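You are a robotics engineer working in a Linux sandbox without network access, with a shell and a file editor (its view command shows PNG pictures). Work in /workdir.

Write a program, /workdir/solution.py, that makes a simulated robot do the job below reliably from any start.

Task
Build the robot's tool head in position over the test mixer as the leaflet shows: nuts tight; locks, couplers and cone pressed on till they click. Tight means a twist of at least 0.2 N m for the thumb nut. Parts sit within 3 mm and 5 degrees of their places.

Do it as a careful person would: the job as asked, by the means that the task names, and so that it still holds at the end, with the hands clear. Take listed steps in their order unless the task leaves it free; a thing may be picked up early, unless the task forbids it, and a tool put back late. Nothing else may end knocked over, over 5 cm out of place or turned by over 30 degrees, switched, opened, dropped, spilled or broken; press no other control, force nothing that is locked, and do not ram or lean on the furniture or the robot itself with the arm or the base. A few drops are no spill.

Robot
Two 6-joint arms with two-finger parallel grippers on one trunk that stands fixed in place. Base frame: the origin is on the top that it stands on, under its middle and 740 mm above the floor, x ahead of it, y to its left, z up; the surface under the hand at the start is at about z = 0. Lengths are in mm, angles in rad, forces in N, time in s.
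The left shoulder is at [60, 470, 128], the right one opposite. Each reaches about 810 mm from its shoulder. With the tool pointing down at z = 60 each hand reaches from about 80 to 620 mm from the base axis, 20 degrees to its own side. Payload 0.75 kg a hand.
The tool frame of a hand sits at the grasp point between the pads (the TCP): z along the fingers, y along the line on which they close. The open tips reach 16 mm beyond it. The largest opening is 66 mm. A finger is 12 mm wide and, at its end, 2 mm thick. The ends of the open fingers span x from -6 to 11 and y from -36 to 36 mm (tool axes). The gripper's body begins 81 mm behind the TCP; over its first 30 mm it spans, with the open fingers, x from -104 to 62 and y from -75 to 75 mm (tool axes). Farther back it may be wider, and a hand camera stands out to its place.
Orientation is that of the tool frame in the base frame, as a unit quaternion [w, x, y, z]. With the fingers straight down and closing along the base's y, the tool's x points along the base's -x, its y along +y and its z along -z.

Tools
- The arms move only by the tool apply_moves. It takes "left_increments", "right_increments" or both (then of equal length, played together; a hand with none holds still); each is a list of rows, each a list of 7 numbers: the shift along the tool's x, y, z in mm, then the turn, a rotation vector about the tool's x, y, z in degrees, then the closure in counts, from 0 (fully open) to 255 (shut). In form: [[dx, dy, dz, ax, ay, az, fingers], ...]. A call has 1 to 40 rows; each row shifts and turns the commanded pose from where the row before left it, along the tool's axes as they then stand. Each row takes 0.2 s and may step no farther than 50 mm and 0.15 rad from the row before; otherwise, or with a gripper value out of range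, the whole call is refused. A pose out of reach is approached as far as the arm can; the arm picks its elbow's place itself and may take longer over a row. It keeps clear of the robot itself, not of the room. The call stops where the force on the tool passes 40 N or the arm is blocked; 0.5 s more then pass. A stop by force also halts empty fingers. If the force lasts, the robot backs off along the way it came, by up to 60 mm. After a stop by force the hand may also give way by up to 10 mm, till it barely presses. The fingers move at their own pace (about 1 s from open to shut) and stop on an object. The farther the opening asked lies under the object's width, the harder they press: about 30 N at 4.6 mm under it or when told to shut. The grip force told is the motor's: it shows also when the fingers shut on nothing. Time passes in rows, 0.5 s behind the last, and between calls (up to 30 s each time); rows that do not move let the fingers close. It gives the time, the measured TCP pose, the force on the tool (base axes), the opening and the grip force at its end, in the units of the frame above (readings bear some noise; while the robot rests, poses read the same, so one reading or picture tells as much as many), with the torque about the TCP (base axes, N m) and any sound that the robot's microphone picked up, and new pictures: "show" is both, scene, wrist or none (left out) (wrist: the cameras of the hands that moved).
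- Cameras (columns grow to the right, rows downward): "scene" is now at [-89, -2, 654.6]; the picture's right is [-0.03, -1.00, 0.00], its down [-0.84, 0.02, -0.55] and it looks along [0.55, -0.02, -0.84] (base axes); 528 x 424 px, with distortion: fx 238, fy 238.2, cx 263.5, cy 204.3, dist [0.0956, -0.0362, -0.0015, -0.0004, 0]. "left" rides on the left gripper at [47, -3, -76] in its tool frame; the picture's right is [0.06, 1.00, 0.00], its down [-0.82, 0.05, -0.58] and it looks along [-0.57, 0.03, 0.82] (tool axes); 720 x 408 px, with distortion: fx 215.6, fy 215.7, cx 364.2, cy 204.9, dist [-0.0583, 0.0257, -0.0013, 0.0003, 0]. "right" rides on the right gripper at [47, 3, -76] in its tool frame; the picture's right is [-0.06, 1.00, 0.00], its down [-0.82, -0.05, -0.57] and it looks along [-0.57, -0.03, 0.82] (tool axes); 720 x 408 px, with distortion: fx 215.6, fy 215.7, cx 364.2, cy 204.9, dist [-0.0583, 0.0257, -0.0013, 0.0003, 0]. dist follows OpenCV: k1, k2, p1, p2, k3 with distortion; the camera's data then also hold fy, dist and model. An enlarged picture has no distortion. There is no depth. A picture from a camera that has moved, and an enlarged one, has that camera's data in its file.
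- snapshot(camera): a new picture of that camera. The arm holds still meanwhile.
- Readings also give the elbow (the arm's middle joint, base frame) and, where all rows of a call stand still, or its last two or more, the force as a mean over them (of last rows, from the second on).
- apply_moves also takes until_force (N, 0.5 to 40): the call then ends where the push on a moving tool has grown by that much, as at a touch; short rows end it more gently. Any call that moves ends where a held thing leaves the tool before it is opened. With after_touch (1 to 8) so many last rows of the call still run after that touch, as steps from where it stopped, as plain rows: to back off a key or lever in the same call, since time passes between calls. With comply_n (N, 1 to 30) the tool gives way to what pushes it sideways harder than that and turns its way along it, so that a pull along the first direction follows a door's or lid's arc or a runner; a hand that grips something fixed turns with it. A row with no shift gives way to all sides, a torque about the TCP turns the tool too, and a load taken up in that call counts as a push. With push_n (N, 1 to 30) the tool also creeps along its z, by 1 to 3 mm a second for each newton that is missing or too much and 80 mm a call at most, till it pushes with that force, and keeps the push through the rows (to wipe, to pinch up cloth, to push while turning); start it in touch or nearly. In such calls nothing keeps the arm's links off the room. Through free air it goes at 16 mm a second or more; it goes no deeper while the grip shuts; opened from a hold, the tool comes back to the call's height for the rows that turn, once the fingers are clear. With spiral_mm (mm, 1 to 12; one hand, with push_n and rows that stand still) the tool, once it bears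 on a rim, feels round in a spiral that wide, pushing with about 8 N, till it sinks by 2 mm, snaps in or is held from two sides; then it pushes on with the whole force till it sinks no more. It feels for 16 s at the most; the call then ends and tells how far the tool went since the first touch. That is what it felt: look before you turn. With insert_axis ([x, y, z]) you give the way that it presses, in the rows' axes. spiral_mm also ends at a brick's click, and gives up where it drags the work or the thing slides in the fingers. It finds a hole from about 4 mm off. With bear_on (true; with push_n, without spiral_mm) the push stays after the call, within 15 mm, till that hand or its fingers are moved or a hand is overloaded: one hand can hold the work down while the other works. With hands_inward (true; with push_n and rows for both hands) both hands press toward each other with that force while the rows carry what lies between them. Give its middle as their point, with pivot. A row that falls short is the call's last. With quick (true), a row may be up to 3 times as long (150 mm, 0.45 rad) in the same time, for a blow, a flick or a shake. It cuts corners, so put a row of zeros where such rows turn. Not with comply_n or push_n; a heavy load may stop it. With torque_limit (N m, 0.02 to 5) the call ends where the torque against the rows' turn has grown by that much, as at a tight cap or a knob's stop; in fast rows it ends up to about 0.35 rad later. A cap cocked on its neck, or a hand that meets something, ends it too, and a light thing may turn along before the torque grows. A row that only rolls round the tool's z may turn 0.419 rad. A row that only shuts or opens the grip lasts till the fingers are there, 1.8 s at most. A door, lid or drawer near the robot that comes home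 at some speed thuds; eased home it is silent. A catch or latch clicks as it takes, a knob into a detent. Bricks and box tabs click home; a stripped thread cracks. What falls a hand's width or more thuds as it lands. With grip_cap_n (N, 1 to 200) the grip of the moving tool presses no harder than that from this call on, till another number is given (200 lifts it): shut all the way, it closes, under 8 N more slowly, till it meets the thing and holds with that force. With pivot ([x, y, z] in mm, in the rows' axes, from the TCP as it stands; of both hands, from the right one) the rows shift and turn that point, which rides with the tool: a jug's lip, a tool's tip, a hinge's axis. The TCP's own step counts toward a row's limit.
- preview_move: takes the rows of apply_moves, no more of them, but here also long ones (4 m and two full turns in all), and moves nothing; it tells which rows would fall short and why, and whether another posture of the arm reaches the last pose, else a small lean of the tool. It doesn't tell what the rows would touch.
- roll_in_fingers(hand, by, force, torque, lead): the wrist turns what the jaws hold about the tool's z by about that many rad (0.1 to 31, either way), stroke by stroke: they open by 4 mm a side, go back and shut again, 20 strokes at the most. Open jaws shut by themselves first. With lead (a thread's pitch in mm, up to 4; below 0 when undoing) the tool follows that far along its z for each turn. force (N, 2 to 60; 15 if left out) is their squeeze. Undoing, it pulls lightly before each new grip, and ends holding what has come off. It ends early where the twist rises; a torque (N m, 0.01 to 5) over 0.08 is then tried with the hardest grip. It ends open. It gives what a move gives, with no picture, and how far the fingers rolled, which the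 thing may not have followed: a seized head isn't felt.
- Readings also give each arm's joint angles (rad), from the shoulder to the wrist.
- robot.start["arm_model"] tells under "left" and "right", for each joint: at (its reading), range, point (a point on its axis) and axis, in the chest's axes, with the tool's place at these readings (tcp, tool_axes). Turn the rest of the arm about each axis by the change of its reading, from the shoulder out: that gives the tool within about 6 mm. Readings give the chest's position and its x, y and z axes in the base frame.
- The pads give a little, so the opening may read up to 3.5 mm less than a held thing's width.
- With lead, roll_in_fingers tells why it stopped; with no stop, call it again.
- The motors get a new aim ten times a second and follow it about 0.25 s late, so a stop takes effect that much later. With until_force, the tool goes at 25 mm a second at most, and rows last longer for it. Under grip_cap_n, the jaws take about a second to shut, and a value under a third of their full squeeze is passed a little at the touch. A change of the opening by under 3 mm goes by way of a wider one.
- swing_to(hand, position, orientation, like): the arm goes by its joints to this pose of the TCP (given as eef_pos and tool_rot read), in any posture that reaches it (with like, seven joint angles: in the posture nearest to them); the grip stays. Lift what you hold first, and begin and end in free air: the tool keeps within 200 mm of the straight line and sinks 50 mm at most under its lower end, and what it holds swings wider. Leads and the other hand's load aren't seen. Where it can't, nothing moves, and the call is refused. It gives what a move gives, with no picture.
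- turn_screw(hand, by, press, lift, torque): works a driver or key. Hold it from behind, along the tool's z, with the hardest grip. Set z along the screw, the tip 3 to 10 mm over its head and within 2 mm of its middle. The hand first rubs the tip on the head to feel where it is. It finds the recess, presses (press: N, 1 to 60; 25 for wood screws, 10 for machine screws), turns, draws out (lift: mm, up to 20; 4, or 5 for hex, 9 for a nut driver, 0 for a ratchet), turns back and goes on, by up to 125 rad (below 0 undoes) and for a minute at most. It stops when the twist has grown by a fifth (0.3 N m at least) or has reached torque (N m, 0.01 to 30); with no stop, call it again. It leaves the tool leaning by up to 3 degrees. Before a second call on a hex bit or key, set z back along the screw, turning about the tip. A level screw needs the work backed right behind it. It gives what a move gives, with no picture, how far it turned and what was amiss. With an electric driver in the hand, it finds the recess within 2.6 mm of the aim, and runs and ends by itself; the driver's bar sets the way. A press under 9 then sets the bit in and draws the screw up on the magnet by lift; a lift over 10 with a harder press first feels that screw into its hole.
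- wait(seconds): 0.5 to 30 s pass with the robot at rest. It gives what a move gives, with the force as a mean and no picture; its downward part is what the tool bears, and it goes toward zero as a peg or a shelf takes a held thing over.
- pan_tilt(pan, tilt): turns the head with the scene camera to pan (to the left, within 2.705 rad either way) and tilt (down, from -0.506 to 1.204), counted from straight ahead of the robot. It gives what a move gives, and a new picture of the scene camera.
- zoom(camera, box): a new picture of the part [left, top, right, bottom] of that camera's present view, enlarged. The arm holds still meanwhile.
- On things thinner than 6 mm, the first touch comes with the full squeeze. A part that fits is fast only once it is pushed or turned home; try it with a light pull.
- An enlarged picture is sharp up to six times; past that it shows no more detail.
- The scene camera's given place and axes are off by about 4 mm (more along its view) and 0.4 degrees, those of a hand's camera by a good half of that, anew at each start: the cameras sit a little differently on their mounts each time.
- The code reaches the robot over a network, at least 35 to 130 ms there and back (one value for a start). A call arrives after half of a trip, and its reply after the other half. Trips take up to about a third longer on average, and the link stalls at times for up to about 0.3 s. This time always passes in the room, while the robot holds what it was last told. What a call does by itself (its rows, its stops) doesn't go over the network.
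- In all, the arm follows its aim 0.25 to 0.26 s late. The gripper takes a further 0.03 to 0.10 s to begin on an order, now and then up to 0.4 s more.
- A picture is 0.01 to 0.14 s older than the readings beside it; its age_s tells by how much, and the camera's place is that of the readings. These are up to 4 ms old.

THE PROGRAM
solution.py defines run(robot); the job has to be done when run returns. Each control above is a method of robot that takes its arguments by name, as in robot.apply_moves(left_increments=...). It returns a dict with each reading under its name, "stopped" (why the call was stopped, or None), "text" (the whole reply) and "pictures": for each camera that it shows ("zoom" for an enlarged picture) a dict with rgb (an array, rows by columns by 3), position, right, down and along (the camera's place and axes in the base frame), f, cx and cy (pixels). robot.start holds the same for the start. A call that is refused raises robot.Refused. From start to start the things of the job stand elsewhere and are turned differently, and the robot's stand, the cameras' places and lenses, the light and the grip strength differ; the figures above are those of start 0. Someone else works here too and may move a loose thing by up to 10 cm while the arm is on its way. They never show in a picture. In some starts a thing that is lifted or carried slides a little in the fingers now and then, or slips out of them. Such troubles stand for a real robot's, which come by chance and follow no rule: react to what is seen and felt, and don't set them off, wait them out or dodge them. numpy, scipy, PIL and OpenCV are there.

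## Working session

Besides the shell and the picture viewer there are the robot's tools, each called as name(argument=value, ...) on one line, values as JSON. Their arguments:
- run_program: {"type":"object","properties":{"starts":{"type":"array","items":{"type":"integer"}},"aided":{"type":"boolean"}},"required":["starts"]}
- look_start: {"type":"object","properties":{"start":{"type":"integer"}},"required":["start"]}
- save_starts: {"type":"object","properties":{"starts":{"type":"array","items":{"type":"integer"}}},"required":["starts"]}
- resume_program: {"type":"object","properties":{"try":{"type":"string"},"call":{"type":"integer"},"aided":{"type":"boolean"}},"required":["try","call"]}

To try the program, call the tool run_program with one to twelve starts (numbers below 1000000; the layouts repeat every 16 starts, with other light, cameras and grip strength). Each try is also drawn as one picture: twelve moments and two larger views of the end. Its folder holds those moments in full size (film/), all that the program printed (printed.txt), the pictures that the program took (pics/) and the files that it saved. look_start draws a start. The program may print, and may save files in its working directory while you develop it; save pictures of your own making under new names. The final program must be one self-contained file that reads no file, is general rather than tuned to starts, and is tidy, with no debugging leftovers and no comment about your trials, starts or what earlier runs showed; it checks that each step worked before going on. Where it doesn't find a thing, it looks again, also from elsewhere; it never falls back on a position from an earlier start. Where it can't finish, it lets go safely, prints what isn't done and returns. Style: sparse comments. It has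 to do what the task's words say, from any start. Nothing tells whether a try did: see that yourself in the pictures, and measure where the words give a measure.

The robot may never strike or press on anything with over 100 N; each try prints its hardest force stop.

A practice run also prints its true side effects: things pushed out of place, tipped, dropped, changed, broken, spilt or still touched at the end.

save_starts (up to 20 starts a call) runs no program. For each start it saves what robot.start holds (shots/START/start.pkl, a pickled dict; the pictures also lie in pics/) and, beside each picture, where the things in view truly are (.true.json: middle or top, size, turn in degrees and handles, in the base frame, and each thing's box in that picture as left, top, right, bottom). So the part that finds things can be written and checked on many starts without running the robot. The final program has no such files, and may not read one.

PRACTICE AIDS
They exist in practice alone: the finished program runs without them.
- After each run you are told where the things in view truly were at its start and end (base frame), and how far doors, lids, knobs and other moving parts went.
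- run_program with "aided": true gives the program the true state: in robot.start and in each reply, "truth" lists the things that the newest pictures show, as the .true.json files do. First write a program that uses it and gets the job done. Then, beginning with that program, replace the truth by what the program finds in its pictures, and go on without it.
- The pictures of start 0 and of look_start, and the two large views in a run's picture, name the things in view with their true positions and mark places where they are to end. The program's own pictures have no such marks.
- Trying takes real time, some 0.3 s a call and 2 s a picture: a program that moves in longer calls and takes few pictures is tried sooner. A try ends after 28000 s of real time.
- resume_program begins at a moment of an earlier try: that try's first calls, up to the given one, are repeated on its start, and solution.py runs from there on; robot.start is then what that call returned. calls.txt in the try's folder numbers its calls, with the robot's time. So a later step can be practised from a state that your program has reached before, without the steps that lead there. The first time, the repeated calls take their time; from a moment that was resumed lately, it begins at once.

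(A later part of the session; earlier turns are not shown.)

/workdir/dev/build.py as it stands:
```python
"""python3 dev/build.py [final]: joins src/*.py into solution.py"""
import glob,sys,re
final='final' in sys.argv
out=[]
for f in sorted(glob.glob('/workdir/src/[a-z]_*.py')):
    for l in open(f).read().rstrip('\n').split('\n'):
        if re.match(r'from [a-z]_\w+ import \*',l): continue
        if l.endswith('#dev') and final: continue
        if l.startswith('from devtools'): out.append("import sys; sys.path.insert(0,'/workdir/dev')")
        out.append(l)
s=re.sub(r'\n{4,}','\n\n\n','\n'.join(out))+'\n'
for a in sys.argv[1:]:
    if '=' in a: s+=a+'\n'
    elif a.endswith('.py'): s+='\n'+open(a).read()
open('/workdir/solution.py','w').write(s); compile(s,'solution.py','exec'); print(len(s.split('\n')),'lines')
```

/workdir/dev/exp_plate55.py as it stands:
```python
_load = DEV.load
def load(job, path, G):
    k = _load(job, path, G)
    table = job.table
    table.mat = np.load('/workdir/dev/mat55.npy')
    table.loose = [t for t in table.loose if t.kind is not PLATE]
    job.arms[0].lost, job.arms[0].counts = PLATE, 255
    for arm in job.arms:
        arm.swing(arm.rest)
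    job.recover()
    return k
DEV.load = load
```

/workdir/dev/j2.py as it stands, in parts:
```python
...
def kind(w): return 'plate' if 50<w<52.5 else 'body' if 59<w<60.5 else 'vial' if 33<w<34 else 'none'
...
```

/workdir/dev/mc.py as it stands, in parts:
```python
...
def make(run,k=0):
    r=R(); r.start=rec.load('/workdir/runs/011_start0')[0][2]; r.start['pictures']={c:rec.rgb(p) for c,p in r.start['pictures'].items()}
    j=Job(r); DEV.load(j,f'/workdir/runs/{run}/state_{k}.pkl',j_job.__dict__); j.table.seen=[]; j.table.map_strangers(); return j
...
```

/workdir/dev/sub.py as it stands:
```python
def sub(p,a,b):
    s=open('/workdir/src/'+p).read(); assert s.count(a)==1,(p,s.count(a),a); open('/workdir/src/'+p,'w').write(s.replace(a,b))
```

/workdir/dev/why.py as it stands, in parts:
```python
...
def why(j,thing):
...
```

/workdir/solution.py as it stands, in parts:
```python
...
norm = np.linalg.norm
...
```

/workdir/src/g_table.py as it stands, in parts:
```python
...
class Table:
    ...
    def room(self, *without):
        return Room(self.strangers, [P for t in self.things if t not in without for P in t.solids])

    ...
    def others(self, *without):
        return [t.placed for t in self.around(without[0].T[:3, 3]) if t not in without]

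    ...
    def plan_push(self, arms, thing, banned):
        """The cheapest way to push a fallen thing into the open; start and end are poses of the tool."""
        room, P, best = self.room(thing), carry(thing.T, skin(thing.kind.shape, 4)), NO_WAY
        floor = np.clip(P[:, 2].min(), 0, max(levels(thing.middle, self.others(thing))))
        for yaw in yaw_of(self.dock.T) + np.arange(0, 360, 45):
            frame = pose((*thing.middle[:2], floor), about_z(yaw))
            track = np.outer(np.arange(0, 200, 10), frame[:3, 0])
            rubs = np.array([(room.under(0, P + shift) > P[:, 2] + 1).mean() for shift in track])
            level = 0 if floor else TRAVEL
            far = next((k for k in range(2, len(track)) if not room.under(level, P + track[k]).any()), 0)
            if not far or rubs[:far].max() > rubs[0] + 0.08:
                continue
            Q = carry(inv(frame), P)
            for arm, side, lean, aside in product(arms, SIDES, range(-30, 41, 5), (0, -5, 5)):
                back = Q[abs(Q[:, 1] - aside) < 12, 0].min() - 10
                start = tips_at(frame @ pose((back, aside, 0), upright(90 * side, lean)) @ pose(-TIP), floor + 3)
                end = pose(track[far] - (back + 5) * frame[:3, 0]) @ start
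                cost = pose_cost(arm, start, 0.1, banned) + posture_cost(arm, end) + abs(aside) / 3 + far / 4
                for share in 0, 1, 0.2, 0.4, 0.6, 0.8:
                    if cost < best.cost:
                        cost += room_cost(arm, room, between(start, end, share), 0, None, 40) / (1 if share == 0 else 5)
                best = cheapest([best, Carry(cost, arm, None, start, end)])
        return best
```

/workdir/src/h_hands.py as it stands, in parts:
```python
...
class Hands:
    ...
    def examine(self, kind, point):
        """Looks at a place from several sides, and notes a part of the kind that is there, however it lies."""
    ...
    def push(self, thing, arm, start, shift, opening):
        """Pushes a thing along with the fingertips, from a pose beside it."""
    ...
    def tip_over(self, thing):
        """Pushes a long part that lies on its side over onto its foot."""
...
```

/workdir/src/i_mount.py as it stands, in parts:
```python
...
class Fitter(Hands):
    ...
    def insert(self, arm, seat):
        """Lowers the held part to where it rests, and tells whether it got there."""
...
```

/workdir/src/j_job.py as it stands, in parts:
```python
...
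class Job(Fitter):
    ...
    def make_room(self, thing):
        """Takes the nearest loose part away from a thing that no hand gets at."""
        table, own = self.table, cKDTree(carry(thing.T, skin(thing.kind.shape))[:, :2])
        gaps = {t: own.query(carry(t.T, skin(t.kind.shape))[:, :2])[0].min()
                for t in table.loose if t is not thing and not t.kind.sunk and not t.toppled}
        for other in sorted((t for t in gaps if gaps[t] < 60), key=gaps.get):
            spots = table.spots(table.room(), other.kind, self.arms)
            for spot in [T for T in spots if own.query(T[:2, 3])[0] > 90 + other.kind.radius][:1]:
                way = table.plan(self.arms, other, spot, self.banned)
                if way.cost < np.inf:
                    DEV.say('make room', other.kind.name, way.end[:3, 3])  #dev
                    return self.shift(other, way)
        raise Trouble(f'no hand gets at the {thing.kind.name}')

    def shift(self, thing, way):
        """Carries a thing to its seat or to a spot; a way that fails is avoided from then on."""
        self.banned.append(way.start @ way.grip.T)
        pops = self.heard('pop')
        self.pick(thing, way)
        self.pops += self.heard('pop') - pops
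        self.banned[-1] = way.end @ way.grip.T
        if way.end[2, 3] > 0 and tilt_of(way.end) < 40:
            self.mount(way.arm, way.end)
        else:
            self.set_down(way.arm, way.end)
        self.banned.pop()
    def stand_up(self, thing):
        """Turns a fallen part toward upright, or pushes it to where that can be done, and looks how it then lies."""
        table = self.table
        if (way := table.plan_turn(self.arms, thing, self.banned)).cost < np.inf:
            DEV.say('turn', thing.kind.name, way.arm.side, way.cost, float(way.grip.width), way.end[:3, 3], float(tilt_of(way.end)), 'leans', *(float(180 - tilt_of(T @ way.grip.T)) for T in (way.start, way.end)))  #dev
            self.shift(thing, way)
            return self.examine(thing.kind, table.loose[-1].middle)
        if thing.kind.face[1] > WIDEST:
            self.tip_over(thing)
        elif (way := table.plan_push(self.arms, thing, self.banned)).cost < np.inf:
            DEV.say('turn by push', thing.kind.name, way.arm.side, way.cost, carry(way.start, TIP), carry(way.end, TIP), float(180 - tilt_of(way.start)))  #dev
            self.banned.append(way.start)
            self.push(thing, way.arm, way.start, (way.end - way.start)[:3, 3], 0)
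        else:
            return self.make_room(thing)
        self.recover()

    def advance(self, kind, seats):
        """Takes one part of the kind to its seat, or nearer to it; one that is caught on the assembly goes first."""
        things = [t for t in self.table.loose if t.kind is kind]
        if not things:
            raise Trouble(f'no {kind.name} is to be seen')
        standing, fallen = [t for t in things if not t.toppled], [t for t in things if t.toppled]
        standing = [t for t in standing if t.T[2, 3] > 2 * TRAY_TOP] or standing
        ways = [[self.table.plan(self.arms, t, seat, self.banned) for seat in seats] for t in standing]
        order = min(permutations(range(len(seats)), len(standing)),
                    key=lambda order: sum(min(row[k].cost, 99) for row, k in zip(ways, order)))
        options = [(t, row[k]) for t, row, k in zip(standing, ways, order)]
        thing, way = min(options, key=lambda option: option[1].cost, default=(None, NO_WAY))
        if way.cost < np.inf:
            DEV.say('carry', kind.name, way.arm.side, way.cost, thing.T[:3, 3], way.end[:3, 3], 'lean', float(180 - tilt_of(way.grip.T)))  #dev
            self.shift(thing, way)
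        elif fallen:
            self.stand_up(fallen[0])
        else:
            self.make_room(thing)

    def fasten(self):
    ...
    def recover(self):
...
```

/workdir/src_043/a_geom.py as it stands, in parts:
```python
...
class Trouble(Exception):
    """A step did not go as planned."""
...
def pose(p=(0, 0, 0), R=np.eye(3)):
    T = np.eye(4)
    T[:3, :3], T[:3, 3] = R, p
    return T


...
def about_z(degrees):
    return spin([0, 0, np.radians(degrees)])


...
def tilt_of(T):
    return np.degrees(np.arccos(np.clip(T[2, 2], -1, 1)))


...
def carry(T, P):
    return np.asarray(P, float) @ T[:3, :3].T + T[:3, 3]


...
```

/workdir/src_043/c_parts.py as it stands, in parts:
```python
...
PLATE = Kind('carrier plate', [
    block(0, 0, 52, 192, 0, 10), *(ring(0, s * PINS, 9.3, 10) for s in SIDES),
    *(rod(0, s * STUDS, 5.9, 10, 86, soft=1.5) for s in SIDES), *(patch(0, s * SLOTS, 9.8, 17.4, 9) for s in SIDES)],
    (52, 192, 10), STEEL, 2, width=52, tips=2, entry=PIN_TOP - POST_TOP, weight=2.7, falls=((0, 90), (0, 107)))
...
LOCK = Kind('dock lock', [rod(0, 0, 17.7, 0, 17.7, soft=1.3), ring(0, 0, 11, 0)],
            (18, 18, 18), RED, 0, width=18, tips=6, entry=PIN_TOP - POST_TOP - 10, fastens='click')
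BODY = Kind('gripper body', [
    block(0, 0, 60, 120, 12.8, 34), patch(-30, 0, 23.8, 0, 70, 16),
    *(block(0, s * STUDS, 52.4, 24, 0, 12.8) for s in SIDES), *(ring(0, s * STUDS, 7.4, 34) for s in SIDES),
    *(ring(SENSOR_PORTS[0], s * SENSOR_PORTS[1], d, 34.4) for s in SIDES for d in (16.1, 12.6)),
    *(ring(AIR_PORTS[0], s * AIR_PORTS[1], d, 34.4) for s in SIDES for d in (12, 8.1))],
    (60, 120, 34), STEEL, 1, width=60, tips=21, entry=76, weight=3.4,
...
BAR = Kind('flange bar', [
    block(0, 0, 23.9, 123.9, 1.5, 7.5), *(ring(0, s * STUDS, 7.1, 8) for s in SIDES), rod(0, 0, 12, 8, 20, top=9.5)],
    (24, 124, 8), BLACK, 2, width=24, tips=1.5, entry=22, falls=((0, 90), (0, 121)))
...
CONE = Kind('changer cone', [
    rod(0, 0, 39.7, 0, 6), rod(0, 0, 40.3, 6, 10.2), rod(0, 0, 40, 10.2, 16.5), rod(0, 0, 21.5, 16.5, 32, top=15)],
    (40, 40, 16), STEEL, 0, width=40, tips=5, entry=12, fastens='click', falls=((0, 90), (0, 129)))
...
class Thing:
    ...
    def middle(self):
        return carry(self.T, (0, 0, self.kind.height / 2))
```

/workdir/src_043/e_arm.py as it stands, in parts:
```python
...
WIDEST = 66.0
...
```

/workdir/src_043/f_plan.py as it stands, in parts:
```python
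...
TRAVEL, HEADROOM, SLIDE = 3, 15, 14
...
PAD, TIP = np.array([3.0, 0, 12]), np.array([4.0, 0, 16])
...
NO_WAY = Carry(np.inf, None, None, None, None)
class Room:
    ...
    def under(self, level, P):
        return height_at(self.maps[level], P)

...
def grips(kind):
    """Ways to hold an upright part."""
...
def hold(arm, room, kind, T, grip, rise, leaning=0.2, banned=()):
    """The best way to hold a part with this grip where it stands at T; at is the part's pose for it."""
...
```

```bash
cd /workdir && grep -n '##\|REPLY\|lie \|leaning\|plan ' runs/046_start55/dev.txt | grep -v found | cut -c1-260 | head -80
```

```text
41:[82]    lie carrier plate 0 0.00 0.00 True
42:[82]       leaning 13 7.18 0.00
43:[82]    lie carrier plate 0 10.00 0.00 False
44:[82]       leaning 10 11.95 0.00
45:[82]    lie carrier plate 0 15.30 0.00 False
46:[82]       leaning 14 14.72 0.00
47:[82]    lie carrier plate 90 0.00 0.00 True
48:[82]       leaning 97 -5.36 2.79
49:[82]    lie carrier plate 90 10.00 0.00 False
50:[82]       leaning 97 0.44 2.82
51:[82]    lie carrier plate 90 15.30 0.00 False
52:[82]       leaning 95 9.16 1.74
53:[82]    lie carrier plate 107 0.00 4.28 True
54:[82]       leaning 108 -2.00 4.28
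55:[82]    lie carrier plate 107 10.00 3.25 False
56:[82]       leaning 107 0.89 4.21
57:[82]    lie carrier plate 107 15.30 2.88 False
58:[82]       leaning 107 4.13 3.64
59:[82] ## examined carrier plate [ 179.8 -180.1   15. ] 107.00 [ 189.7 -171.1   28. ] [-1.  -0.1 -0.3]
60:[82] ## STATE 1 call 82
110:[103]    lie carrier plate 0 0.00 2.67 True
111:[103]       leaning 7 5.10 3.51
112:[103]    lie carrier plate 0 6.00 2.37 False
113:[103]       leaning 7 5.08 3.48
114:[103]    lie carrier plate 0 10.00 2.28 False
115:[103]       leaning 9 5.56 4.67
116:[103]    lie carrier plate 90 0.00 0.00 False
117:[103]       leaning 88 -10.97 1.55
118:[103]    lie carrier plate 90 6.00 0.87 False
119:[103]       leaning 90 4.59 0.96
120:[103]    lie carrier plate 90 10.00 0.00 True
121:[103]       leaning 88 10.70 0.00
122:[103]    lie carrier plate 107 0.00 0.00 True
123:[103]       leaning 110 -1.44 0.00
124:[103]    lie carrier plate 107 6.00 0.00 False
125:[103]       leaning 114 6.84 0.00
126:[103]    lie carrier plate 107 10.00 0.00 False
127:[103]       leaning 110 4.42 0.00
128:[103] ## examined carrier plate [ 194.8 -166.7   15. ] 8.90 [ 203.  -169.1    5.6] [-0.2 -0.   1. ]
129:[103]   plan carrier plate picks [0.7 inf] puts [0.1 inf]
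130:[103] ## carry carrier plate right 0.79 [ 203.  -169.1    5.6] [ 286.2 -101.8   94. ] lean 0.00
136:[110] ## gripped carrier plate 51.80
140:[113]   REPLY stopped in row 10 (right hand): the held thing left the tool; the commanded pose is now the measured one
141:[113] ## TROUBLE the carrier plate slipped from the fingers
190:[128]    lie carrier plate 0 0.00 5.41 True
191:[128]       leaning 0 -0.10 5.41
192:[128]    lie carrier plate 0 10.00 5.35 False
193:[128]       leaning 0 -0.10 5.41
194:[128]    lie carrier plate 0 15.30 3.70 False
195:[128]       leaning 0 -0.10 5.41
196:[128]    lie carrier plate 90 0.00 1.57 False
197:[128]       leaning 90 0.92 1.58
198:[128]    lie carrier plate 90 10.00 1.47 True
199:[128]       leaning 92 6.46 1.29
200:[128]    lie carrier plate 90 15.30 1.34 False
201:[128]       leaning 91 5.98 1.63
202:[128]    lie carrier plate 107 0.00 0.00 False
203:[128]       leaning 101 -10.54 0.00
204:[128]    lie carrier plate 107 10.00 0.00 True
205:[128]       leaning 108 16.34 0.00
206:[128]    lie carrier plate 107 15.30 0.00 False
207:[128]       leaning 106 13.36 0.00
208:[128] ## examined carrier plate [ 183.9 -148.5   15. ] 0.00 [ 187.4 -150.    -0. ] [-0.  0.  1.]
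209:[128]   plan carrier plate picks [inf inf] puts [0.6 inf]
210:[128]   plan gripper body picks [0.5 3.  4.2 4.1 inf inf inf inf inf inf inf 6.4 inf inf 1.3 0.1 6.  0.2 inf 0.5 inf 2.4 inf 3.7 0.8 4.3 2.7 inf] puts [ inf  inf  inf  inf  inf  inf  inf 10.9  inf  9.5  inf  inf 10.   inf  1.   0.8  0.9  1.1  2.   2.3  4.4
211:[128] ## make room gripper body [310.  75.   0.]
222:[139] ## gripped gripper body 59.80
229:[144] ## SLID 0.96 [ 1.8 -0.1 -0.4 -0.  -0.1 -0.1]
233:[149]   plan carrier plate picks [inf inf] puts [0.6 inf]
234:[149] ## TROUBLE no hand gets at the carrier plate
278:[156]   plan carrier plate picks [inf inf] puts [0.6 inf]
279:[156] ## TROUBLE no hand gets at the carrier plate
323:[161]   plan carrier plate picks [inf inf] puts [0.6 inf]
324:[161] ## TROUBLE no hand gets at the carrier plate
368:[166]   plan carrier plate picks [inf inf] puts [0.6 inf]
369:[166] ## TROUBLE no hand gets at the carrier plate
411:[171]   plan carrier plate picks [inf inf] puts [0.6 inf]
412:[171] ## TROUBLE no hand gets at the carrier plate
456:[176]   plan carrier plate picks [inf inf] puts [0.6 inf]
457:[176] ## TROUBLE no hand gets at the carrier plate
```

View /workdir/runs/046_start55/film.png

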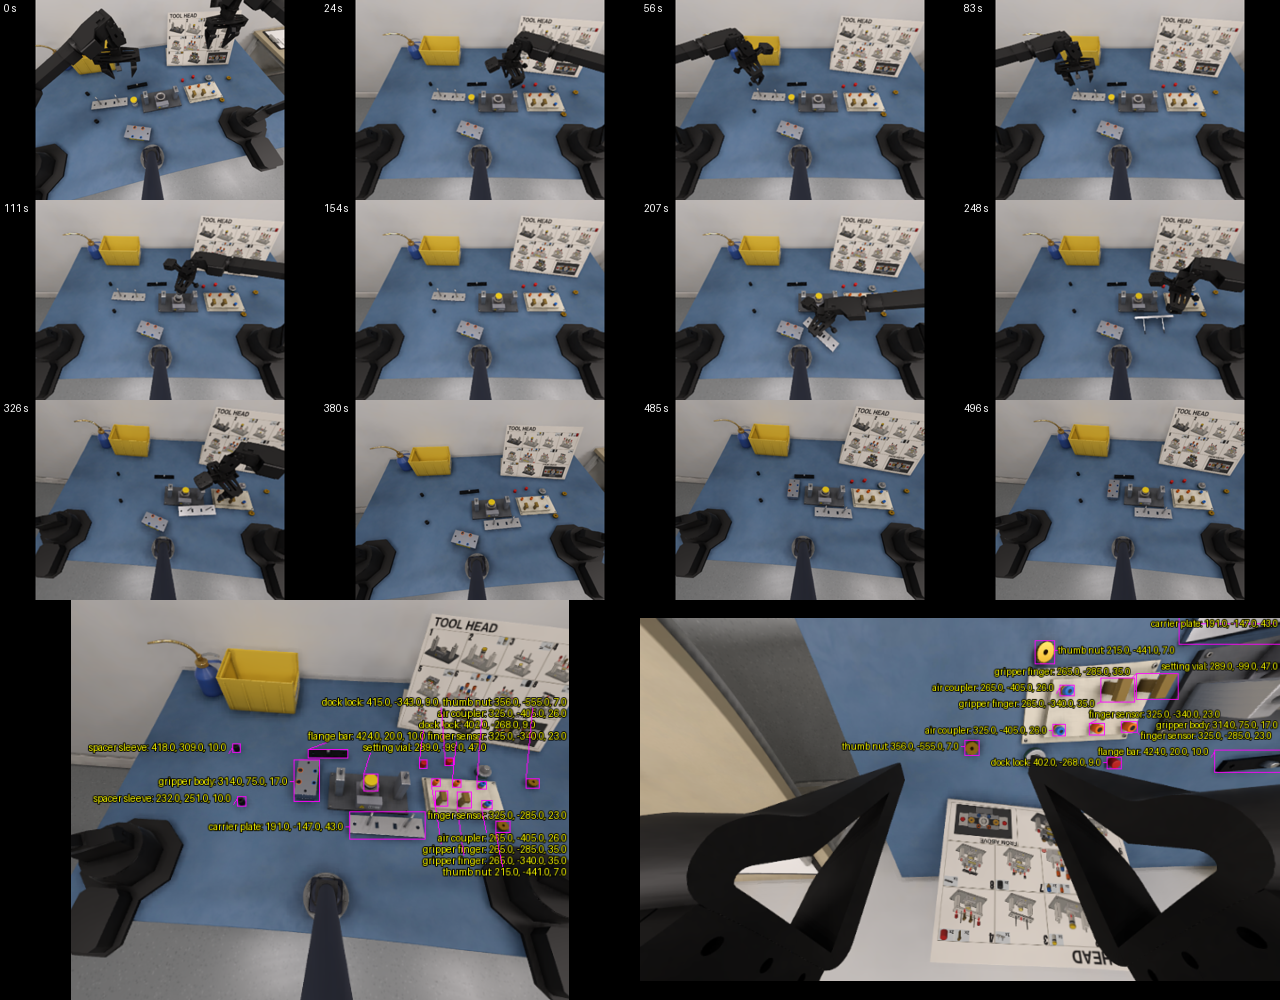

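```bash
cd /workdir && cat src/f_plan.py; sed -n 130,142p runs/046_start55/dev.txt | cut -c1-250; cat dev/why.py | head -40
```

```text
from e_arm import *  #dev


# ---------------------------------------------------------------- planning

MARGINS = 2, 5, 9, 20
TRAVEL, HEADROOM, SLIDE = 3, 15, 14
LEANS = 0, 10, 20, 30, 40, -15, -30
STEEP_LEANS = 0, 20, 45, 50, 55, -20, -35, -40
PAD, TIP = np.array([3.0, 0, 12]), np.array([4.0, 0, 16])
ALIKE = np.array([30, 30, 30, 0.2, 0.2, 0.5])
ROBOT_PARTS = [rod(0, 0, 100, 0, 30), rod(0, 0, 64, 0, 700),
               *(part for s in SIDES for part in (rod(60, s * 470, 200, 0, 85), rod(60, s * 470, 144, 0, 180)))]


# The tool's pose in a part's axes, the part's width there, and how far it stands over the fingertips.
Grip = namedtuple('Grip', 'T width over')
Hold = namedtuple('Hold', 'cost arm grip at')
Carry = namedtuple('Carry', 'cost arm grip start end')
NO_WAY = Carry(np.inf, None, None, None, None)


class Room:
    """Height maps of all that stands on the table, widened by each of the margins."""

    def __init__(self, strangers, solids):
        self.maps = []
        solids = sorted([*solids, *hulls(ROBOT_PARTS)], key=lambda P: P[:, 2].max())
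        for margin, unknown in zip(MARGINS, strangers):
            heights = np.zeros(unknown.shape, np.float32)
            for P in solids:
                hull = cv2.convexHull((P[:, :2] - ROOM_LOW)[:, ::-1].round().astype(np.int32))
                cv2.fillConvexPoly(heights, hull, P[:, 2].max())
                cv2.polylines(heights, [hull], True, P[:, 2].max(), 2 * margin)
            self.maps.append(np.maximum(heights, unknown))

    def under(self, level, P):
        return height_at(self.maps[level], P)

    def lift(self, P, level=TRAVEL):
        """How far the points have to be raised to pass safely over everything."""
        return max(0.0, (self.under(level, P) + HEADROOM - P[:, 2]).max())

    def blocks(self, P):
        return (self.under(0, P) > P[:, 2] + 3).sum() > 5

    def roominess(self, P):
        """How many of the margins the points keep; the lowest of them may come close to what is below."""
        rise = 0.25 * (P[:, 2] - P[:, 2].min())
        for level, margin in enumerate(MARGINS):
            if (self.under(level, P) + np.minimum(margin, rise) - 0.5 > P[:, 2]).any():
                return level
        return len(MARGINS)


def turns(kind):
    return [pose(R=about_z(a)) for a in np.arange(0, 360, 360 / kind.ways if kind.ways else 15)]


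def tips_at(W, z):
    return raised(W, z - carry(W, FINGER_PIECES[0])[:, 2].min())


def grips(kind):
    """Ways to hold an upright part."""
    pad = PAD * [0.2, 1, 1] if kind.fastens == 'thread' else PAD
    own = cKDTree(skin(kind.shape, 4))
    for lean in LEANS:
        for yaw in ((0,), (90, -90), (90,))[kind.ways]:
            G = tips_at(pose(R=upright(yaw, lean)) @ pose(-pad), kind.tips)
            if own.query(carry(G, HAND_POINTS))[0].min() > 6:
                yield Grip(G, kind.width, kind.face[2] - kind.tips)


def peg_grips():
    """Ways to hold the bar by its peg."""
    return [Grip(tips_at(pose(R=upright(yaw, lean)) @ pose(-PAD), 9.5), 11.5, BAR.height - 9.5)
            for lean in LEANS for yaw in range(0, 180, 20)]


def side_grips(kind, T):
    """Ways to hold a fallen part so that it can be turned about the line on which the fingers close."""
    centre, heights = carry(T, (0, 0, (kind.tips + kind.face[2]) / 2)), carry(T, kind.corners)[:, 2]
    for axis, width in enumerate(kind.face[:2]) if kind.ways else [(1, kind.width)]:
        yaw = np.degrees(np.arctan2(T[1, axis], T[0, axis]))
        for side, lean in product(SIDES, STEEP_LEANS) if abs(T[2, axis]) < 0.2 and width < WIDEST else ():
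            W = pose(centre, upright(yaw + 90 * side, lean)) @ pose(-PAD)
            tips = max(heights.min() + 1.5, carry(W, FINGER_PIECES[0])[:, 2].min())
            yield Grip(inv(T) @ tips_at(W, tips), width, heights.max() - tips)


def pokes(kind):
    """Poses of the tool that put the shut fingertips on a round part's top."""
    tips = [pose((-0.15 * kind.face[0] * np.sign(lean), 0, kind.height), upright(0, lean)) for lean in LEANS]
    return [Grip(T @ pose(-TIP - (0, 0, 0.5)), 0, 0) for T in tips]


def opening_for(grip):
    return min(WIDEST, grip.width + 11) if grip.width else 0


def from_base(arm, P):
    """How far the points are from where the robot stops short of its own base."""
    low = P[P[:, 2] < 90]
    return (norm(low[:, :2] - arm.shoulder[:2], axis=1) - 116 + 0.5 * np.maximum(25 - low[:, 2], 0)).min(initial=99)


def above(arm, T, height):
    """The pose from which the hand comes down to T; it slants in where the arm's base is near."""
    out = T[:3, 3] - arm.shoulder
    slope = 0.5 * np.clip((175 - norm(out[:2])) / 25, 0, 1) * (T[2, 3] < 60)
    return pose(np.r_[slope * min(height, 60) * out[:2] / norm(out[:2]), height]) @ T


def posture_cost(arm, T):
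    slack = arm.slack(T)
    q = arm.joints(T)
    return 10 * max(0, 0.3 - slack) + 3 * max(0, 1 - q[2]) + 0.25 * abs(q[5]) if slack > 0.03 else np.inf


def beside(arm, room, T, opening, load):
    """The nearest pose beside T from which the hand can rise over everything, or None."""
    P = arm.points(T, opening, load)
    for far in (20, 45):
        for a in np.radians(np.arange(0, 360, 45)):
            shift = far * np.array([np.cos(a), np.sin(a), 0])
            S = pose(shift) @ T
            if (arm.overreach(raised(S, room.lift(P + shift))) < 10 and arm.slack(S) > 0
                    and all(room.lift(P + share * shift, 0) < HEADROOM - 5 for share in (0.25, 0.5, 0.75, 1))):
                return S
    return None


def room_cost(arm, room, T, opening, load, rise):
    """How awkward a pose is to come down to and to leave, or infinity."""
    P = arm.points(T, opening)
    roomy, base = room.roominess(P), from_base(arm, P)
    if not roomy or base < -3:
        return np.inf
    lift = room.lift(arm.points(T, opening, load)) if base > 25 else 80
    if arm.overreach(raised(T, lift)) > 15 and beside(arm, room, raised(T, rise), opening, load) is not None:
        lift, roomy = rise, 1
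    top = above(arm, T, max(rise + 20, lift))
    low, high = arm.overreach(above(arm, T, rise)), arm.overreach(top)
    if low > 3 or high > 15 or arm.slack(arm.within_reach(top)) < 0:
        return np.inf
    if base <= 25 and not room.roominess(arm.points(above(arm, T, 30), opening)):
        return np.inf
    return (0, 4, 1.5, 0.5, 0)[roomy] + 2 * low + high / 3 + max(0, 20 - base) / 3


def pose_cost(arm, T, leaning, banned):
    alike = sum(norm(twist_of(inv(B) @ T) / ALIKE) < 1 for B in banned)
    return posture_cost(arm, T) + leaning * ((180 - tilt_of(T)) / 15) ** 2 + 4 * alike


def hold(arm, room, kind, T, grip, rise, leaning=0.2, banned=()):
    """The best way to hold a part with this grip where it stands at T; at is the part's pose for it."""
    G, opening, load = grip.T, opening_for(grip), carry(inv(grip.T), skin(kind.shape))
    options = [P for P in (T @ turn for turn in turns(kind)) if abs((P @ G)[2, 1]) < 0.2 and (P @ G)[2, 2] < -0.5]
    costs = [pose_cost(arm, P @ G, leaning, banned) for P in options]
    best = Hold(np.inf, arm, grip, None)
    for i in np.argsort(costs):
        if costs[i] < best.cost:
            cost = costs[i] + room_cost(arm, room, options[i] @ G, opening, load, rise)
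            if cost < best.cost:
                best = Hold(cost, arm, grip, options[i])
    return best


def cheapest(ways):
    return min(ways, key=lambda way: way.cost, default=NO_WAY)


def best_carry(starts, ends):
    return cheapest(Carry(a.cost + b.cost, a.arm, a.grip, a.at, b.at) for a, b in zip(starts, ends))


def route(arm, room, goal):
    """Poses that lead the hand and its load over everything to the goal, with room for the load to slide."""
    load = carry(arm.held, skin(arm.load.kind.shape)) if arm.load else None
    ends = arm.tool, goal

    def clear_of_tall(T):
        hemmed = arm.overreach(raised(T, room.lift(arm.points(T, arm.opening, load)))) > 15
        S = beside(arm, room, T, arm.opening, load) if hemmed else None
        return T if S is None else S

    start, goal = map(clear_of_tall, ends)
    qa, qb = arm.joints(start), arm.joints(goal)
    n = int(max(norm(goal[:3, 3] - start[:3, 3]) / 20, np.abs(qb - qa).max() / 0.085)) + 2
    shares = np.linspace(0, 1, n)

    def lift_for(T):
        lift = room.lift(arm.points(T, arm.opening, None if load is None else load + (0, 0, SLIDE)))
        if arm.overreach(raised(T, lift)):
            lift = room.lift(arm.points(T, arm.opening, load))
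            lift += room.lift(arm.points(arm.within_reach(raised(T, lift)), arm.opening, load))
        return lift

    best = None
    for bow, ahead in (0, 0), (-50, 0), (50, 0), (50, 1), (-110, 0), (110, 0), (110, 1), (-110, 1), (-180, 0):
        poses = []
        for s in shares:
            p = start[:3, 3] + s * (goal[:3, 3] - start[:3, 3])
            out = np.eye(3)[0] if ahead else (p - arm.shoulder) * [1, 1, 0]
            poses.append(pose(p + bow * np.sin(np.pi * s) * out / norm(out), arm.links(qa + s * (qb - qa))[5][:3, :3]))
        z = np.array([T[2, 3] for T in poses])
        need = z + [lift_for(T) for T in poses]
        need = np.array([need[max(0, i - 1):i + 2].max() if 0 < i < n - 1 else need[i] for i in range(n)])
        need = np.minimum(np.maximum.accumulate(need), np.maximum.accumulate(need[::-1])[::-1])
        poses = [raised(T, dz) for T, dz in zip(poses, need - z)]
        near = min(norm(T[:2, 3] - arm.shoulder[:2]) for T in poses[1:])
        cost = need.max() + 0.2 * abs(bow) + 3 * max(0, 170 - near) + 3 * max(map(arm.overreach, poses))
        if min(arm.slack(arm.within_reach(T)) for T in poses) > -0.06 and (best is None or cost < best[0]):
            best = cost, poses
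        if best and best[0] < max(need[0], need[-1]) + 20 + 0.2 * abs(bow):
            break
    if best is None:
        raise Trouble(f'the {arm.side} arm finds no free way')
    poses = [ends[0], *([] if start is ends[0] else [start]), *best[1], goal, *([] if goal is ends[1] else [ends[1]])]
    legs = np.diff([T[:3, 3] for T in poses], axis=0)
    legs /= norm(legs, axis=1, keepdims=True) + 1e-6
    sharp = np.r_[norm(np.diff(legs, axis=0), axis=1) > 0.8, False]
    return [T for T, corner in zip(poses[1:], sharp) for _ in range(1 + corner)]
[103] ## carry carrier plate right 0.79 [ 203.  -169.1    5.6] [ 286.2 -101.8   94. ] lean 0.00
[104]   went r [ 199.8 -166.5   81.3] miss [-0.  -1.5 -0.2] [ 0.  -0.1  0.3] dq [-1.2 -4.7  6.7 -0.7 -3.5 -6.2] lead [ 0.7 -0.7  3.7 -3.  -4.2  1.2] F [0.6 2.  6.1] w 65.90
[106]   fit#2 carrier plate 0.76 229 x [ 1.6  0.3  0.3  0.2 -0.  -0.1] sd [0.1 0.1 0.3 0.1 0.1 0.1]
[107]   went r [ 201.3 -166.4   38.3] miss [-0.1  0.4  0.2] [ 0.1 -0.1  0.1] dq [ 1.2 -0.7  0.3 -1.7 -1.4  1.4] lead [-1.7  0.9  1.3 -2.8 -3.5  2.4] F [-0.1  1.3  6.5] w 62.70
[108]   fit#3 carrier plate 0.70 234 x [ 0.4  0.9  0.6 -0.  -0.  -0. ] sd [0.1 0.1 0.2 0.1 0.1 0.1]
[109]   went r [ 201.5 -165.7   23.3] miss [-0.3  0.1 -0.4] [-0.3  0.1 -0.2] dq [ 1.5  4.2 -4.3 -0.4  6.1  4.2] lead [ 2.5  1.2  1.2 -2.5 -3.2  2.1] F [0.7 1.3 6.4] w 62.70
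[110] ## gripped carrier plate 51.80
[110]   off [ 0.2 -0.  -0.6  0.  -0.1  0. ]
[111]   went r [ 201.3 -165.5   28.7] miss [0.1 2.  0.4] [ 0.2 -0.1 -0.1] dq [ 2.   2.4 -5.  -0.9 -0.5  4.1] lead [  2.2 -37.5 -16.4  -0.   -0.1  -2.7] F [ 2.5  4.2 -9.5] w 51.80
[112]   went r [ 201.4 -163.6   74.1] miss [-0.5  0.7  0.1] [0.1 0.1 0.7] dq [  0.3  -0.9   0.8   3.1  -3.4 -13.1] lead [  1.8 -38.5 -15.   -0.2  -0.1  -3.5] F [  0.5   1.8 -11.2] w 51.80
[113]   REPLY stopped in row 10 (right hand): the held thing left the tool; the commanded pose is now the measured one
[113] ## TROUBLE the carrier plate slipped from the fingers
[114]   went r [ 196.9 -143.3  177.2] miss [-0.4  0.1 -2.6] [-0.3  0.1  0.1] dq [ 1.7  4.9  3.  -1.1 -2.5  0.5] lead [  1.8 -36.4 -11.6   0.8   1.3  -1.5] F [ 1.5  0.4 -7.7] w 0.20
from mc import *
def why(j,thing):
    t=j.table; room=t.room(thing); kind=thing.kind; opening=opening_for(kind)
    for G,w,_ in (side_grips(kind,thing.T) if thing.toppled else [*grips(kind),*(peg_grips() if kind is BAR else [])]):
        opening=w+11; lean=round(180-tilt_of(thing.T@G))
        load=carry(inv(G),skin(kind.shape))
        for arm in j.arms:
            res=[]
            for turn in turns(kind):
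                T=thing.T@turn@G
                if arm.slack(T)<=0.03: continue
                P=arm.points(T,opening); roomy=room.roominess(P); lift=room.lift(arm.points(T,opening,load)); top=above(arm,T,max(60,lift))
                w=''
                if not roomy:
                    k=np.argmax(room.under(0,P)-P[:,2]); w=f'hit at {P[k]} h {room.under(0,P)[k]:.0f}'
                res.append(f'[yaw {yaw_of(turn):.0f} slack {arm.slack(T):.2f} roomy {roomy} {w} base {from_base(arm,P):.0f} lift {lift:.0f} low {arm.overreach(above(arm,T,40)):.0f} high {arm.overreach(top):.0f} topslack {arm.slack(arm.within_reach(top)):.2f} = {posture_cost(arm,T)+room_cost(arm,room,T,opening,load,40):.1f}]')
            if res: print(arm.side[0],lean,G[:2,3],*res[:3])
if __name__=='__main__':
    j=make(sys.argv[1],int(sys.argv[2])); th=next(x for x in j.table.loose if sys.argv[3] in x.kind.name)
    if len(sys.argv)>4: th.T=pose((float(sys.argv[4]),float(sys.argv[5]),0),about_z(float(sys.argv[6])))
    print(th.T[:3,3],yaw_of(th.T)); why(j,th)
```

```bash
cd /workdir && cat dev/mc.py | head -40; cat > dev/push_up.py <<'E'
import sys; sys.path.insert(0,'/workdir/dev')
from why import *
import time
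j=make('045_start55',1)
th=next(x for x in j.table.loose if x.kind is PLATE)
for x,y,yaw in [(187.4,-150,1),(190,-100,0),(195,-40,5),(385,-100,0),(190,-20,-20),(290,40,90),(290,-245,90)]:
    th.T=pose((x,y,0),about_z(yaw))
    print('--',x,y,yaw); why(j,th)
    t0=time.time(); w=j.table.plan_push(j.arms,th,[])
    print(' push',w.cost,*(() if w.arm is None else (w.arm.side,carry(w.start,TIP).round(),carry(w.end,TIP).round(),round(180-tilt_of(w.start)))),round(time.time()-t0,1))
E
timeout 500 python3 dev/push_up.py
```

```text
"""python3 dev/mc.py N LAYOUT...: how often a moved part has no plan"""
import os; os.environ['OMP_NUM_THREADS']=os.environ['OPENBLAS_NUM_THREADS']='1'
import sys,time,glob,pickle; sys.path[:0]=['/workdir/dev','/workdir/src']
import rec
import j_job
from j_job import *
np.set_printoptions(linewidth=200,suppress=True,precision=0)
RUN={0:'028_start0',1:'031_start17',2:'022_start2',3:'028_start3',4:'028_start4',5:'028_start5',6:'031_start22',7:'028_start7',13:'031_start29',**{k:f'031_start{k}' for k in(8,9,10,11,12,14,15)}}
class R: pass
def make(run,k=0):
    r=R(); r.start=rec.load('/workdir/runs/011_start0')[0][2]; r.start['pictures']={c:rec.rgb(p) for c,p in r.start['pictures'].items()}
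    j=Job(r); DEV.load(j,f'/workdir/runs/{run}/state_{k}.pkl',j_job.__dict__); j.table.seen=[]; j.table.map_strangers(); return j
def main(N,s):
    rng=np.random.default_rng(s); j=make(RUN[s]); t=j.table; out=[]; t0=time.time(); bad=[]; n=[0]
    def trial(thing,seat):
        T0=thing.T; room=t.room(thing); foot=skin(thing.kind.shape); k=0
        while k<N:
            a=rng.uniform(0,7); thing.T=pose(T0[:3,3]+rng.uniform(50,100)*np.array([np.cos(a),np.sin(a),0]),about_z(rng.uniform(-30,30))@T0[:3,:3])
            if room.under(2,carry(thing.T,foot)).any() or not on_table(thing.T[:2,3]): k+=0.05; continue
            k+=1; n[0]+=1
            if not t.can_pick(j.arms,thing): bad.append((s,thing.kind.name,thing.T[:2,3].round().tolist(),round(yaw_of(thing.T)),len(t.built)))
        thing.T=T0
    def can_pick(arms,thing):
        room=t.room(thing); kind=thing.kind
        return any(hold(arm,room,kind,thing.T,g,max(40,thing.caught+6)).cost<np.inf for g in [*grips(kind),*(peg_grips() if kind is BAR else [])] for arm in arms)
    t.can_pick=can_pick
    def pick(thing,way):
        arm=way.arm
        if not thing.kind.sunk: trial(thing,None)
        arm.tool=arm.rest; arm.opening=opening_for(way.grip)
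        try: route(arm,t.room(),above(arm,way.start@way.grip.T,60))
        except Trouble: out.append('NOROUTE1')
        t.loose.remove(thing); arm.load=thing; arm.held=inv(way.grip.T); arm.tool=above(arm,way.start@way.grip.T,50)
        try: route(arm,t.room(),raised(way.end,thing.kind.entry+20)@way.grip.T)
        except Trouble: out.append('NOROUTE')
        out.append(f"{thing.kind.name.split()[-1]}:{arm.side[0]}{180-tilt_of(way.grip.T):.0f}/{way.cost:.1f}"+('@' if way.end[2,3]==0 else '')+('PEG' if way.grip.width==11.5 else ''))
    def mount(arm,T): arm.load.T=T; t.built.append(arm.load); arm.load=None
    def down(arm,T): arm.load.T=T; t.loose.append(arm.load); arm.load=None
    j.pick,j.mount,j.set_down=pick,mount,down
    for kind,parent,places in STEPS:Traceback (most recent call last):
  File "/workdir/dev/push_up.py", line 4, in <module>
    j=make('045_start55',1)
  File "/workdir/dev/mc.py", line 11, in make
    r=R(); r.start=rec.load('/workdir/runs/011_start0')[0][2]; r.start['pictures']={c:rec.rgb(p) for c,p in r.start['pictures'].items()}
                                                                                      ~~~~~~~^^^
  File "/workdir/dev/rec.py", line 39, in rgb
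    return dict(p,rgb=np.array(Image.open(p['file']).convert('RGB')))
                               ~~~~~~~~~~^^^^^^^^^^^
    fp = builtins.open(filename, "rb")
FileNotFoundError: [Errno 2] No such file or directory: '/workdir/runs/011_start0/pics/000_scene.png'
```

```bash
cd /workdir && sed -i "s#rec.load('/workdir/runs/011_start0')#rec.load('/workdir/runs/'+run)#" dev/mc.py && timeout 500 python3 dev/push_up.py
```

```text
-- 187.4 -150 1
r 0 [0. 3.] [yaw 0 slack 0.57 roomy 0 hit at [ 231. -137.   24.] h 44 base 99 lift 59 low 0 high 0 topslack 0.76 = inf] [yaw 180 slack 0.18 roomy 0 hit at [ 231. -138.   24.] h 44 base 99 lift 59 low 0 high 0 topslack 0.18 = inf]
 push inf 0.2
-- 190 -100 0
r 0 [0. 3.] [yaw 0 slack 0.63 roomy 0 hit at [229. -92.  13.] h 44 base 99 lift 59 low 0 high 0 topslack 0.73 = inf] [yaw 180 slack 0.12 roomy 0 hit at [ 229. -108.   13.] h 44 base 99 lift 59 low 0 high 0 topslack 0.12 = inf]
 push inf 0.1
-- 195 -40 5
r 0 [0. 3.] [yaw 0 slack 0.47 roomy 0 hit at [226. -33.   2.] h 10 base 99 lift 59 low 0 high 0 topslack 0.55 = inf] [yaw 180 slack 0.17 roomy 0 hit at [227. -41.   2.] h 10 base 99 lift 59 low 0 high 0 topslack 0.17 = inf]
l 0 [0. 3.] [yaw 180 slack 0.26 roomy 0 hit at [227. -41.   2.] h 10 base 99 lift 59 low 0 high 0 topslack 0.32 = inf]
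 push inf 0.1
-- 385 -100 0
r 0 [0. 3.] [yaw 0 slack 0.35 roomy 0 hit at [349. -93.  10.] h 10 base 99 lift 35 low 0 high 0 topslack 0.42 = inf] [yaw 180 slack 0.36 roomy 0 hit at [ 348. -107.   10.] h 10 base 99 lift 35 low 0 high 0 topslack 0.43 = inf]
 push inf 0.1
-- 190 -20 -20
r 0 [0. 3.] [yaw 0 slack 0.42 roomy 0 hit at [225. -27.   6.] h 10 base 99 lift 59 low 0 high 0 topslack 0.50 = inf]
l 0 [0. 3.] [yaw 0 slack 0.34 roomy 0 hit at [225. -27.   6.] h 10 base 99 lift 59 low 0 high 0 topslack 0.38 = inf] [yaw 180 slack 0.33 roomy 0 hit at [225. -27.   6.] h 10 base 99 lift 59 low 0 high 0 topslack 0.40 = inf]
 push inf 0.1
-- 290 40 90
r 0 [0. 3.] [yaw 0 slack 0.10 roomy 0 hit at [275.  -7.  32.] h 94 base 99 lift 131 low 0 high 6 topslack 0.11 = inf] [yaw 180 slack 0.09 roomy 0 hit at [305.  -7.  32.] h 94 base 99 lift 131 low 0 high 7 topslack 0.12 = inf]
l 0 [0. 3.] [yaw 0 slack 0.40 roomy 0 hit at [275.  -7.  32.] h 94 base 99 lift 131 low 0 high 0 topslack 0.52 = inf] [yaw 180 slack 0.40 roomy 0 hit at [305.  -7.  32.] h 94 base 99 lift 131 low 0 high 0 topslack 0.52 = inf]
 push inf 0.2
-- 290 -245 90
r 0 [0. 3.] [yaw 0 slack 0.53 roomy 0 hit at [ 284. -190.   56.] h 117 base 99 lift 118 low 0 high 0 topslack 0.62 = inf] [yaw 180 slack 0.54 roomy 0 hit at [ 285. -190.   56.] h 117 base 99 lift 122 low 0 high 0 topslack 0.87 = inf]
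 push 6.983024828152031 right [ 396. -245.    3.] [ 115. -244.    3.] 5 0.1
```

```bash
cd /workdir && cp -r src src_046 && cat > /tmp/e.py <<'E'
import sys; sys.path.insert(0,'/workdir/dev')
from sub import sub
sub('j_job.py','''        """Takes the nearest loose part away from a thing that no hand gets at."""''','''        """Takes the nearest loose part away from a thing that no hand gets at, and tells whether there was one."""''')
sub('j_job.py','''                    return self.shift(other, way)
        raise Trouble(f'no hand gets at the {thing.kind.name}')
''','''                    self.shift(other, way)
                    return True
        return False

    def shove(self, thing):
        """Pushes a thing into the open, and tells whether there was a way to."""
        way = self.table.plan_push(self.arms, thing, self.banned) if thing.toppled or thing.T[2, 3] < 3 else NO_WAY
        if way.cost < np.inf:
            DEV.say('push', thing.kind.name, way.arm.side, way.cost, carry(way.start, TIP), carry(way.end, TIP), float(180 - tilt_of(way.start)))  #dev
            self.banned.append(way.start)
            self.push(thing, way.arm, way.start, (way.end - way.start)[:3, 3], 0)
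            self.recover()
        return way.cost < np.inf
''')
sub('j_job.py','''        """Turns a fallen part toward upright, or pushes it to where that can be done, and looks how it then lies."""''','''        """Turns a fallen part toward upright, or clears the way for that; tells whether anything could be done."""''')
s=open('/workdir/src/j_job.py').read()
a=s.index("            return self.examine(thing.kind, table.loose[-1].middle)"); b=s.index("    def advance(")
s=s[:a]+'''            self.examine(thing.kind, table.loose[-1].middle)
        elif thing.kind.face[1] > WIDEST:
            self.tip_over(thing)
            self.recover()
        else:
            return self.shove(thing) or self.make_room(thing)
        return True

'''+s[b:]
open('/workdir/src/j_job.py','w').write(s)
sub('j_job.py','''        elif fallen:
            self.stand_up(fallen[0])
        else:
            self.make_room(thing)
''','''        elif not (self.stand_up(fallen[0]) if fallen else self.make_room(thing) or self.shove(thing)):
            raise Trouble(f'no hand gets at the {kind.name}')
''')
sub('g_table.py','''push a fallen thing into the open; start''','''push a thing's middle into the open; start''')
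sub('g_table.py','''        floor = np.clip(P[:, 2].min()''','''        core = P[norm(P[:, :2] - thing.middle[:2], axis=1) < 40]
        floor = np.clip(P[:, 2].min()''')
sub('g_table.py','room.under(level, P + track[k])','room.under(level, core + track[k])')
E
python3 /tmp/e.py && cat >> dev/push_up.py <<'E'
th.T=pose((327,185,0))
th=next(x for x in j.table.loose if x.kind is BODY)
for x,y,yaw in [(192,-100,0),(388,-100,0),(290,48,90)]:
    th.T=pose((x,y,0),about_z(yaw))
    w=j.table.plan_push(j.arms,th,[])
    print('body',x,y,yaw,' push',w.cost,*(() if w.arm is None else (w.arm.side,carry(w.start,TIP).round(),carry(w.end,TIP).round(),round(180-tilt_of(w.start)))))
E
sed -i "s/; why(j,th)$//" dev/push_up.py; timeout 500 python3 dev/push_up.py
```

```text
-- 187.4 -150 1
 push inf 0.2
-- 190 -100 0
 push inf 0.2
-- 195 -40 5
 push inf 0.2
-- 385 -100 0
 push inf 0.1
-- 190 -20 -20
 push 7.340356350654512 left [261.  57.   5.] [169. -34.   5.] 25 0.2
-- 290 40 90
 push inf 0.2
-- 290 -245 90
 push 5.85776708489123 right [ 396. -245.    3.] [ 175. -245.    3.] 0 0.3
body 192 -100 0  push 5.946243021051925 right [ 192. -170.    4.] [193.  55.   4.] 15
body 388 -100 0  push inf
body 290 48 90  push inf
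```

```bash
cd /workdir && cat > /tmp/e.py <<'E'
import sys; sys.path.insert(0,'/workdir/dev')
from sub import sub
sub('g_table.py','''push a thing's middle into the open; start''','''push a thing to where a hand gets at it; start''')
sub('g_table.py','''        core = P[norm(P[:, :2] - thing.middle[:2], axis=1) < 40]
''','')
sub('g_table.py','''self.others(thing))))
        for yaw in''','''self.others(thing))))

        def free(shift):
            if thing.toppled:
                return not room.under(0 if floor else TRAVEL, P + shift).any()
            return any(all(hold(arm, room, thing.kind, pose(share * shift) @ thing.T, grip, 40).cost < 8
                           for share in (0.7, 1)) for arm, grip in product(arms, grips(thing.kind)))

        for yaw in''')
sub('g_table.py','''            level = 0 if floor else TRAVEL
            far = next((k for k in range(2, len(track)) if not room.under(level, core + track[k]).any()), 0)
''','''            far = next((k for k in range(2, len(track)) if free(track[k])), 0)
''')
E
python3 /tmp/e.py; cat >> dev/push_up.py <<'E'
for kind in LOCK,CONE,BAR:
  th=next(x for x in j.table.loose if x.kind is kind)
  for x,y,yaw in [(224-kind.face[0]/2,-100,0),(290,-228,90)]:
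    T0=th.T; th.T=pose((x,y,0),about_z(yaw)); t0=time.time()
    w=j.table.plan_push(j.arms,th,[]); th.T=T0
    print(kind.name,x,y,yaw,' push',w.cost,*(() if w.arm is None else (w.arm.side,carry(w.start,TIP).round(),carry(w.end,TIP).round(),round(180-tilt_of(w.start)))),round(time.time()-t0,1))
E
timeout 500 python3 dev/push_up.py
```

```text
-- 187.4 -150 1
 push 3.2514317457456916 right [188. -44.   4.] [ 187. -245.    4.] 10 0.7
-- 190 -100 0
 push inf 0.7
-- 195 -40 5
 push inf 0.7
-- 385 -100 0
 push inf 0.7
-- 190 -20 -20
 push 6.187107690907833 left [261.  57.   5.] [176. -27.   5.] 25 0.8
-- 290 40 90
 push inf 0.7
-- 290 -245 90
 push 4.921811411141914 right [ 184. -245.    3.] [ 415. -245.    3.] 0 0.8
body 192 -100 0  push 2.2633973441000075 right [ 192. -170.    4.] [192. -45.   4.] 10
body 388 -100 0  push 0.6389742680560405 right [ 432. -145.    3.] [377. -89.   3.] 0
body 290 48 90  push inf
dock lock 215.0 -100 0  push 4.063559485675755 right [ 210. -119.    4.] [210. -85.   4.] 15 5.4
dock lock 290 -228 90  push 2.0271908970324195 right [ 271. -228.    4.] [ 305. -228.    4.] 10 3.6
changer cone 204.0 -100 0  push 2.251195328925271 right [ 204. -130.    4.] [204. -85.   4.] 10 2.2
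changer cone 290 -228 90  push 2.0200674508003003 right [ 260. -228.    4.] [ 305. -228.    4.] 10 3.8
flange bar 212.0 -100 0  push inf 1.7
flange bar 290 -228 90  push 3.918804672837225 right [ 218. -228.    4.] [ 385. -228.    4.] 10 1.6
```

```bash
cd /workdir && python3 dev/build.py STOP=2 "RESUME='/workdir/runs/045_start55/state_1.pkl'" dev/exp_plate55.py
```

```text
2178 lines
```

resume_program(try="045_start55", call=105)

```text
start 55: the program ran to its end; ended at 386 s after 68 calls; force stops 0; side effects: none; picture: runs/047_start55/film.png
truly, at the start (base frame, mm): setting vial middle [291.0, 47.0, 31.0], turned -90.0 degrees; carrier plate middle [327.0, 185.0, 43.0], turned -94.0 degrees; gripper finger middle [265.0, -285.0, 35.0], turned -90.0 degrees; gripper finger middle [265.0, -340.0, 35.0], turned -90.0 degrees; gripper body middle [120.0, 49.0, 17.0], turned -109.0 degrees; finger sensor middle [325.0, -285.0, 23.0], turned -90.0 degrees; spacer sleeve middle [232.0, 251.0, 10.0], turned -112.0 degrees; finger sensor middle [325.0, -340.0, 23.0], turned -90.0 degrees; spacer sleeve middle [418.0, 309.0, 10.0], turned -74.0 degrees; flange bar middle [424.0, 20.0, 10.0], turned -87.0 degrees; air coupler middle [265.0, -405.0, 26.0], turned -90.0 degrees; thumb nut middle [215.0, -441.0, 7.0], turned -128.0 degrees; dock lock middle [402.0, -268.0, 9.0], turned -51.0 degrees; air coupler middle [325.0, -405.0, 26.0], turned -90.0 degrees; thumb nut middle [356.0, -555.0, 7.0], turned -93.0 degrees; dock lock middle [415.0, -343.0, 9.0], turned -62.0 degrees
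truly, at the end (base frame, mm): setting vial middle [289.0, -99.0, 47.0], turned -93.0 degrees; carrier plate middle [194.0, -167.0, 47.0], turned 95.0 degrees; gripper finger middle [265.0, -285.0, 35.0], turned -90.0 degrees; gripper finger middle [265.0, -340.0, 35.0], turned -90.0 degrees; gripper body middle [120.0, 49.0, 17.0], turned -109.0 degrees; finger sensor middle [325.0, -285.0, 23.0], turned -90.0 degrees; spacer sleeve middle [232.0, 251.0, 10.0], turned -112.0 degrees; finger sensor middle [325.0, -340.0, 23.0], turned -90.0 degrees; spacer sleeve middle [418.0, 309.0, 10.0], turned -74.0 degrees; flange bar middle [424.0, 20.0, 10.0], turned -87.0 degrees; air coupler middle [265.0, -405.0, 26.0], turned -90.0 degrees; thumb nut middle [215.0, -441.0, 7.0], turned -128.0 degrees; dock lock middle [402.0, -268.0, 9.0], turned -51.0 degrees; air coupler middle [325.0, -405.0, 26.0], turned -90.0 degrees; thumb nut middle [356.0, -555.0, 7.0], turned -93.0 degrees; dock lock middle [415.0, -343.0, 9.0], turned -62.0 degrees
Trying again because no hand gets at the carrier plate.
Trying again because no hand gets at the carrier plate.
Trying again because no hand gets at the carrier plate.
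Trying again because no hand gets at the carrier plate.
Trying again because no hand gets at the carrier plate.
Trying again because no hand gets at the carrier plate.
Stopped because no hand gets at the carrier plate. Not mounted or not fast: 1 carrier plate, 2 gripper finger, 2 dock lock, 1 gripper body, 2 finger sensor, 2 air coupler, 2 spacer sleeve, 1 flange bar, 2 thumb nut, 1 changer cone
```

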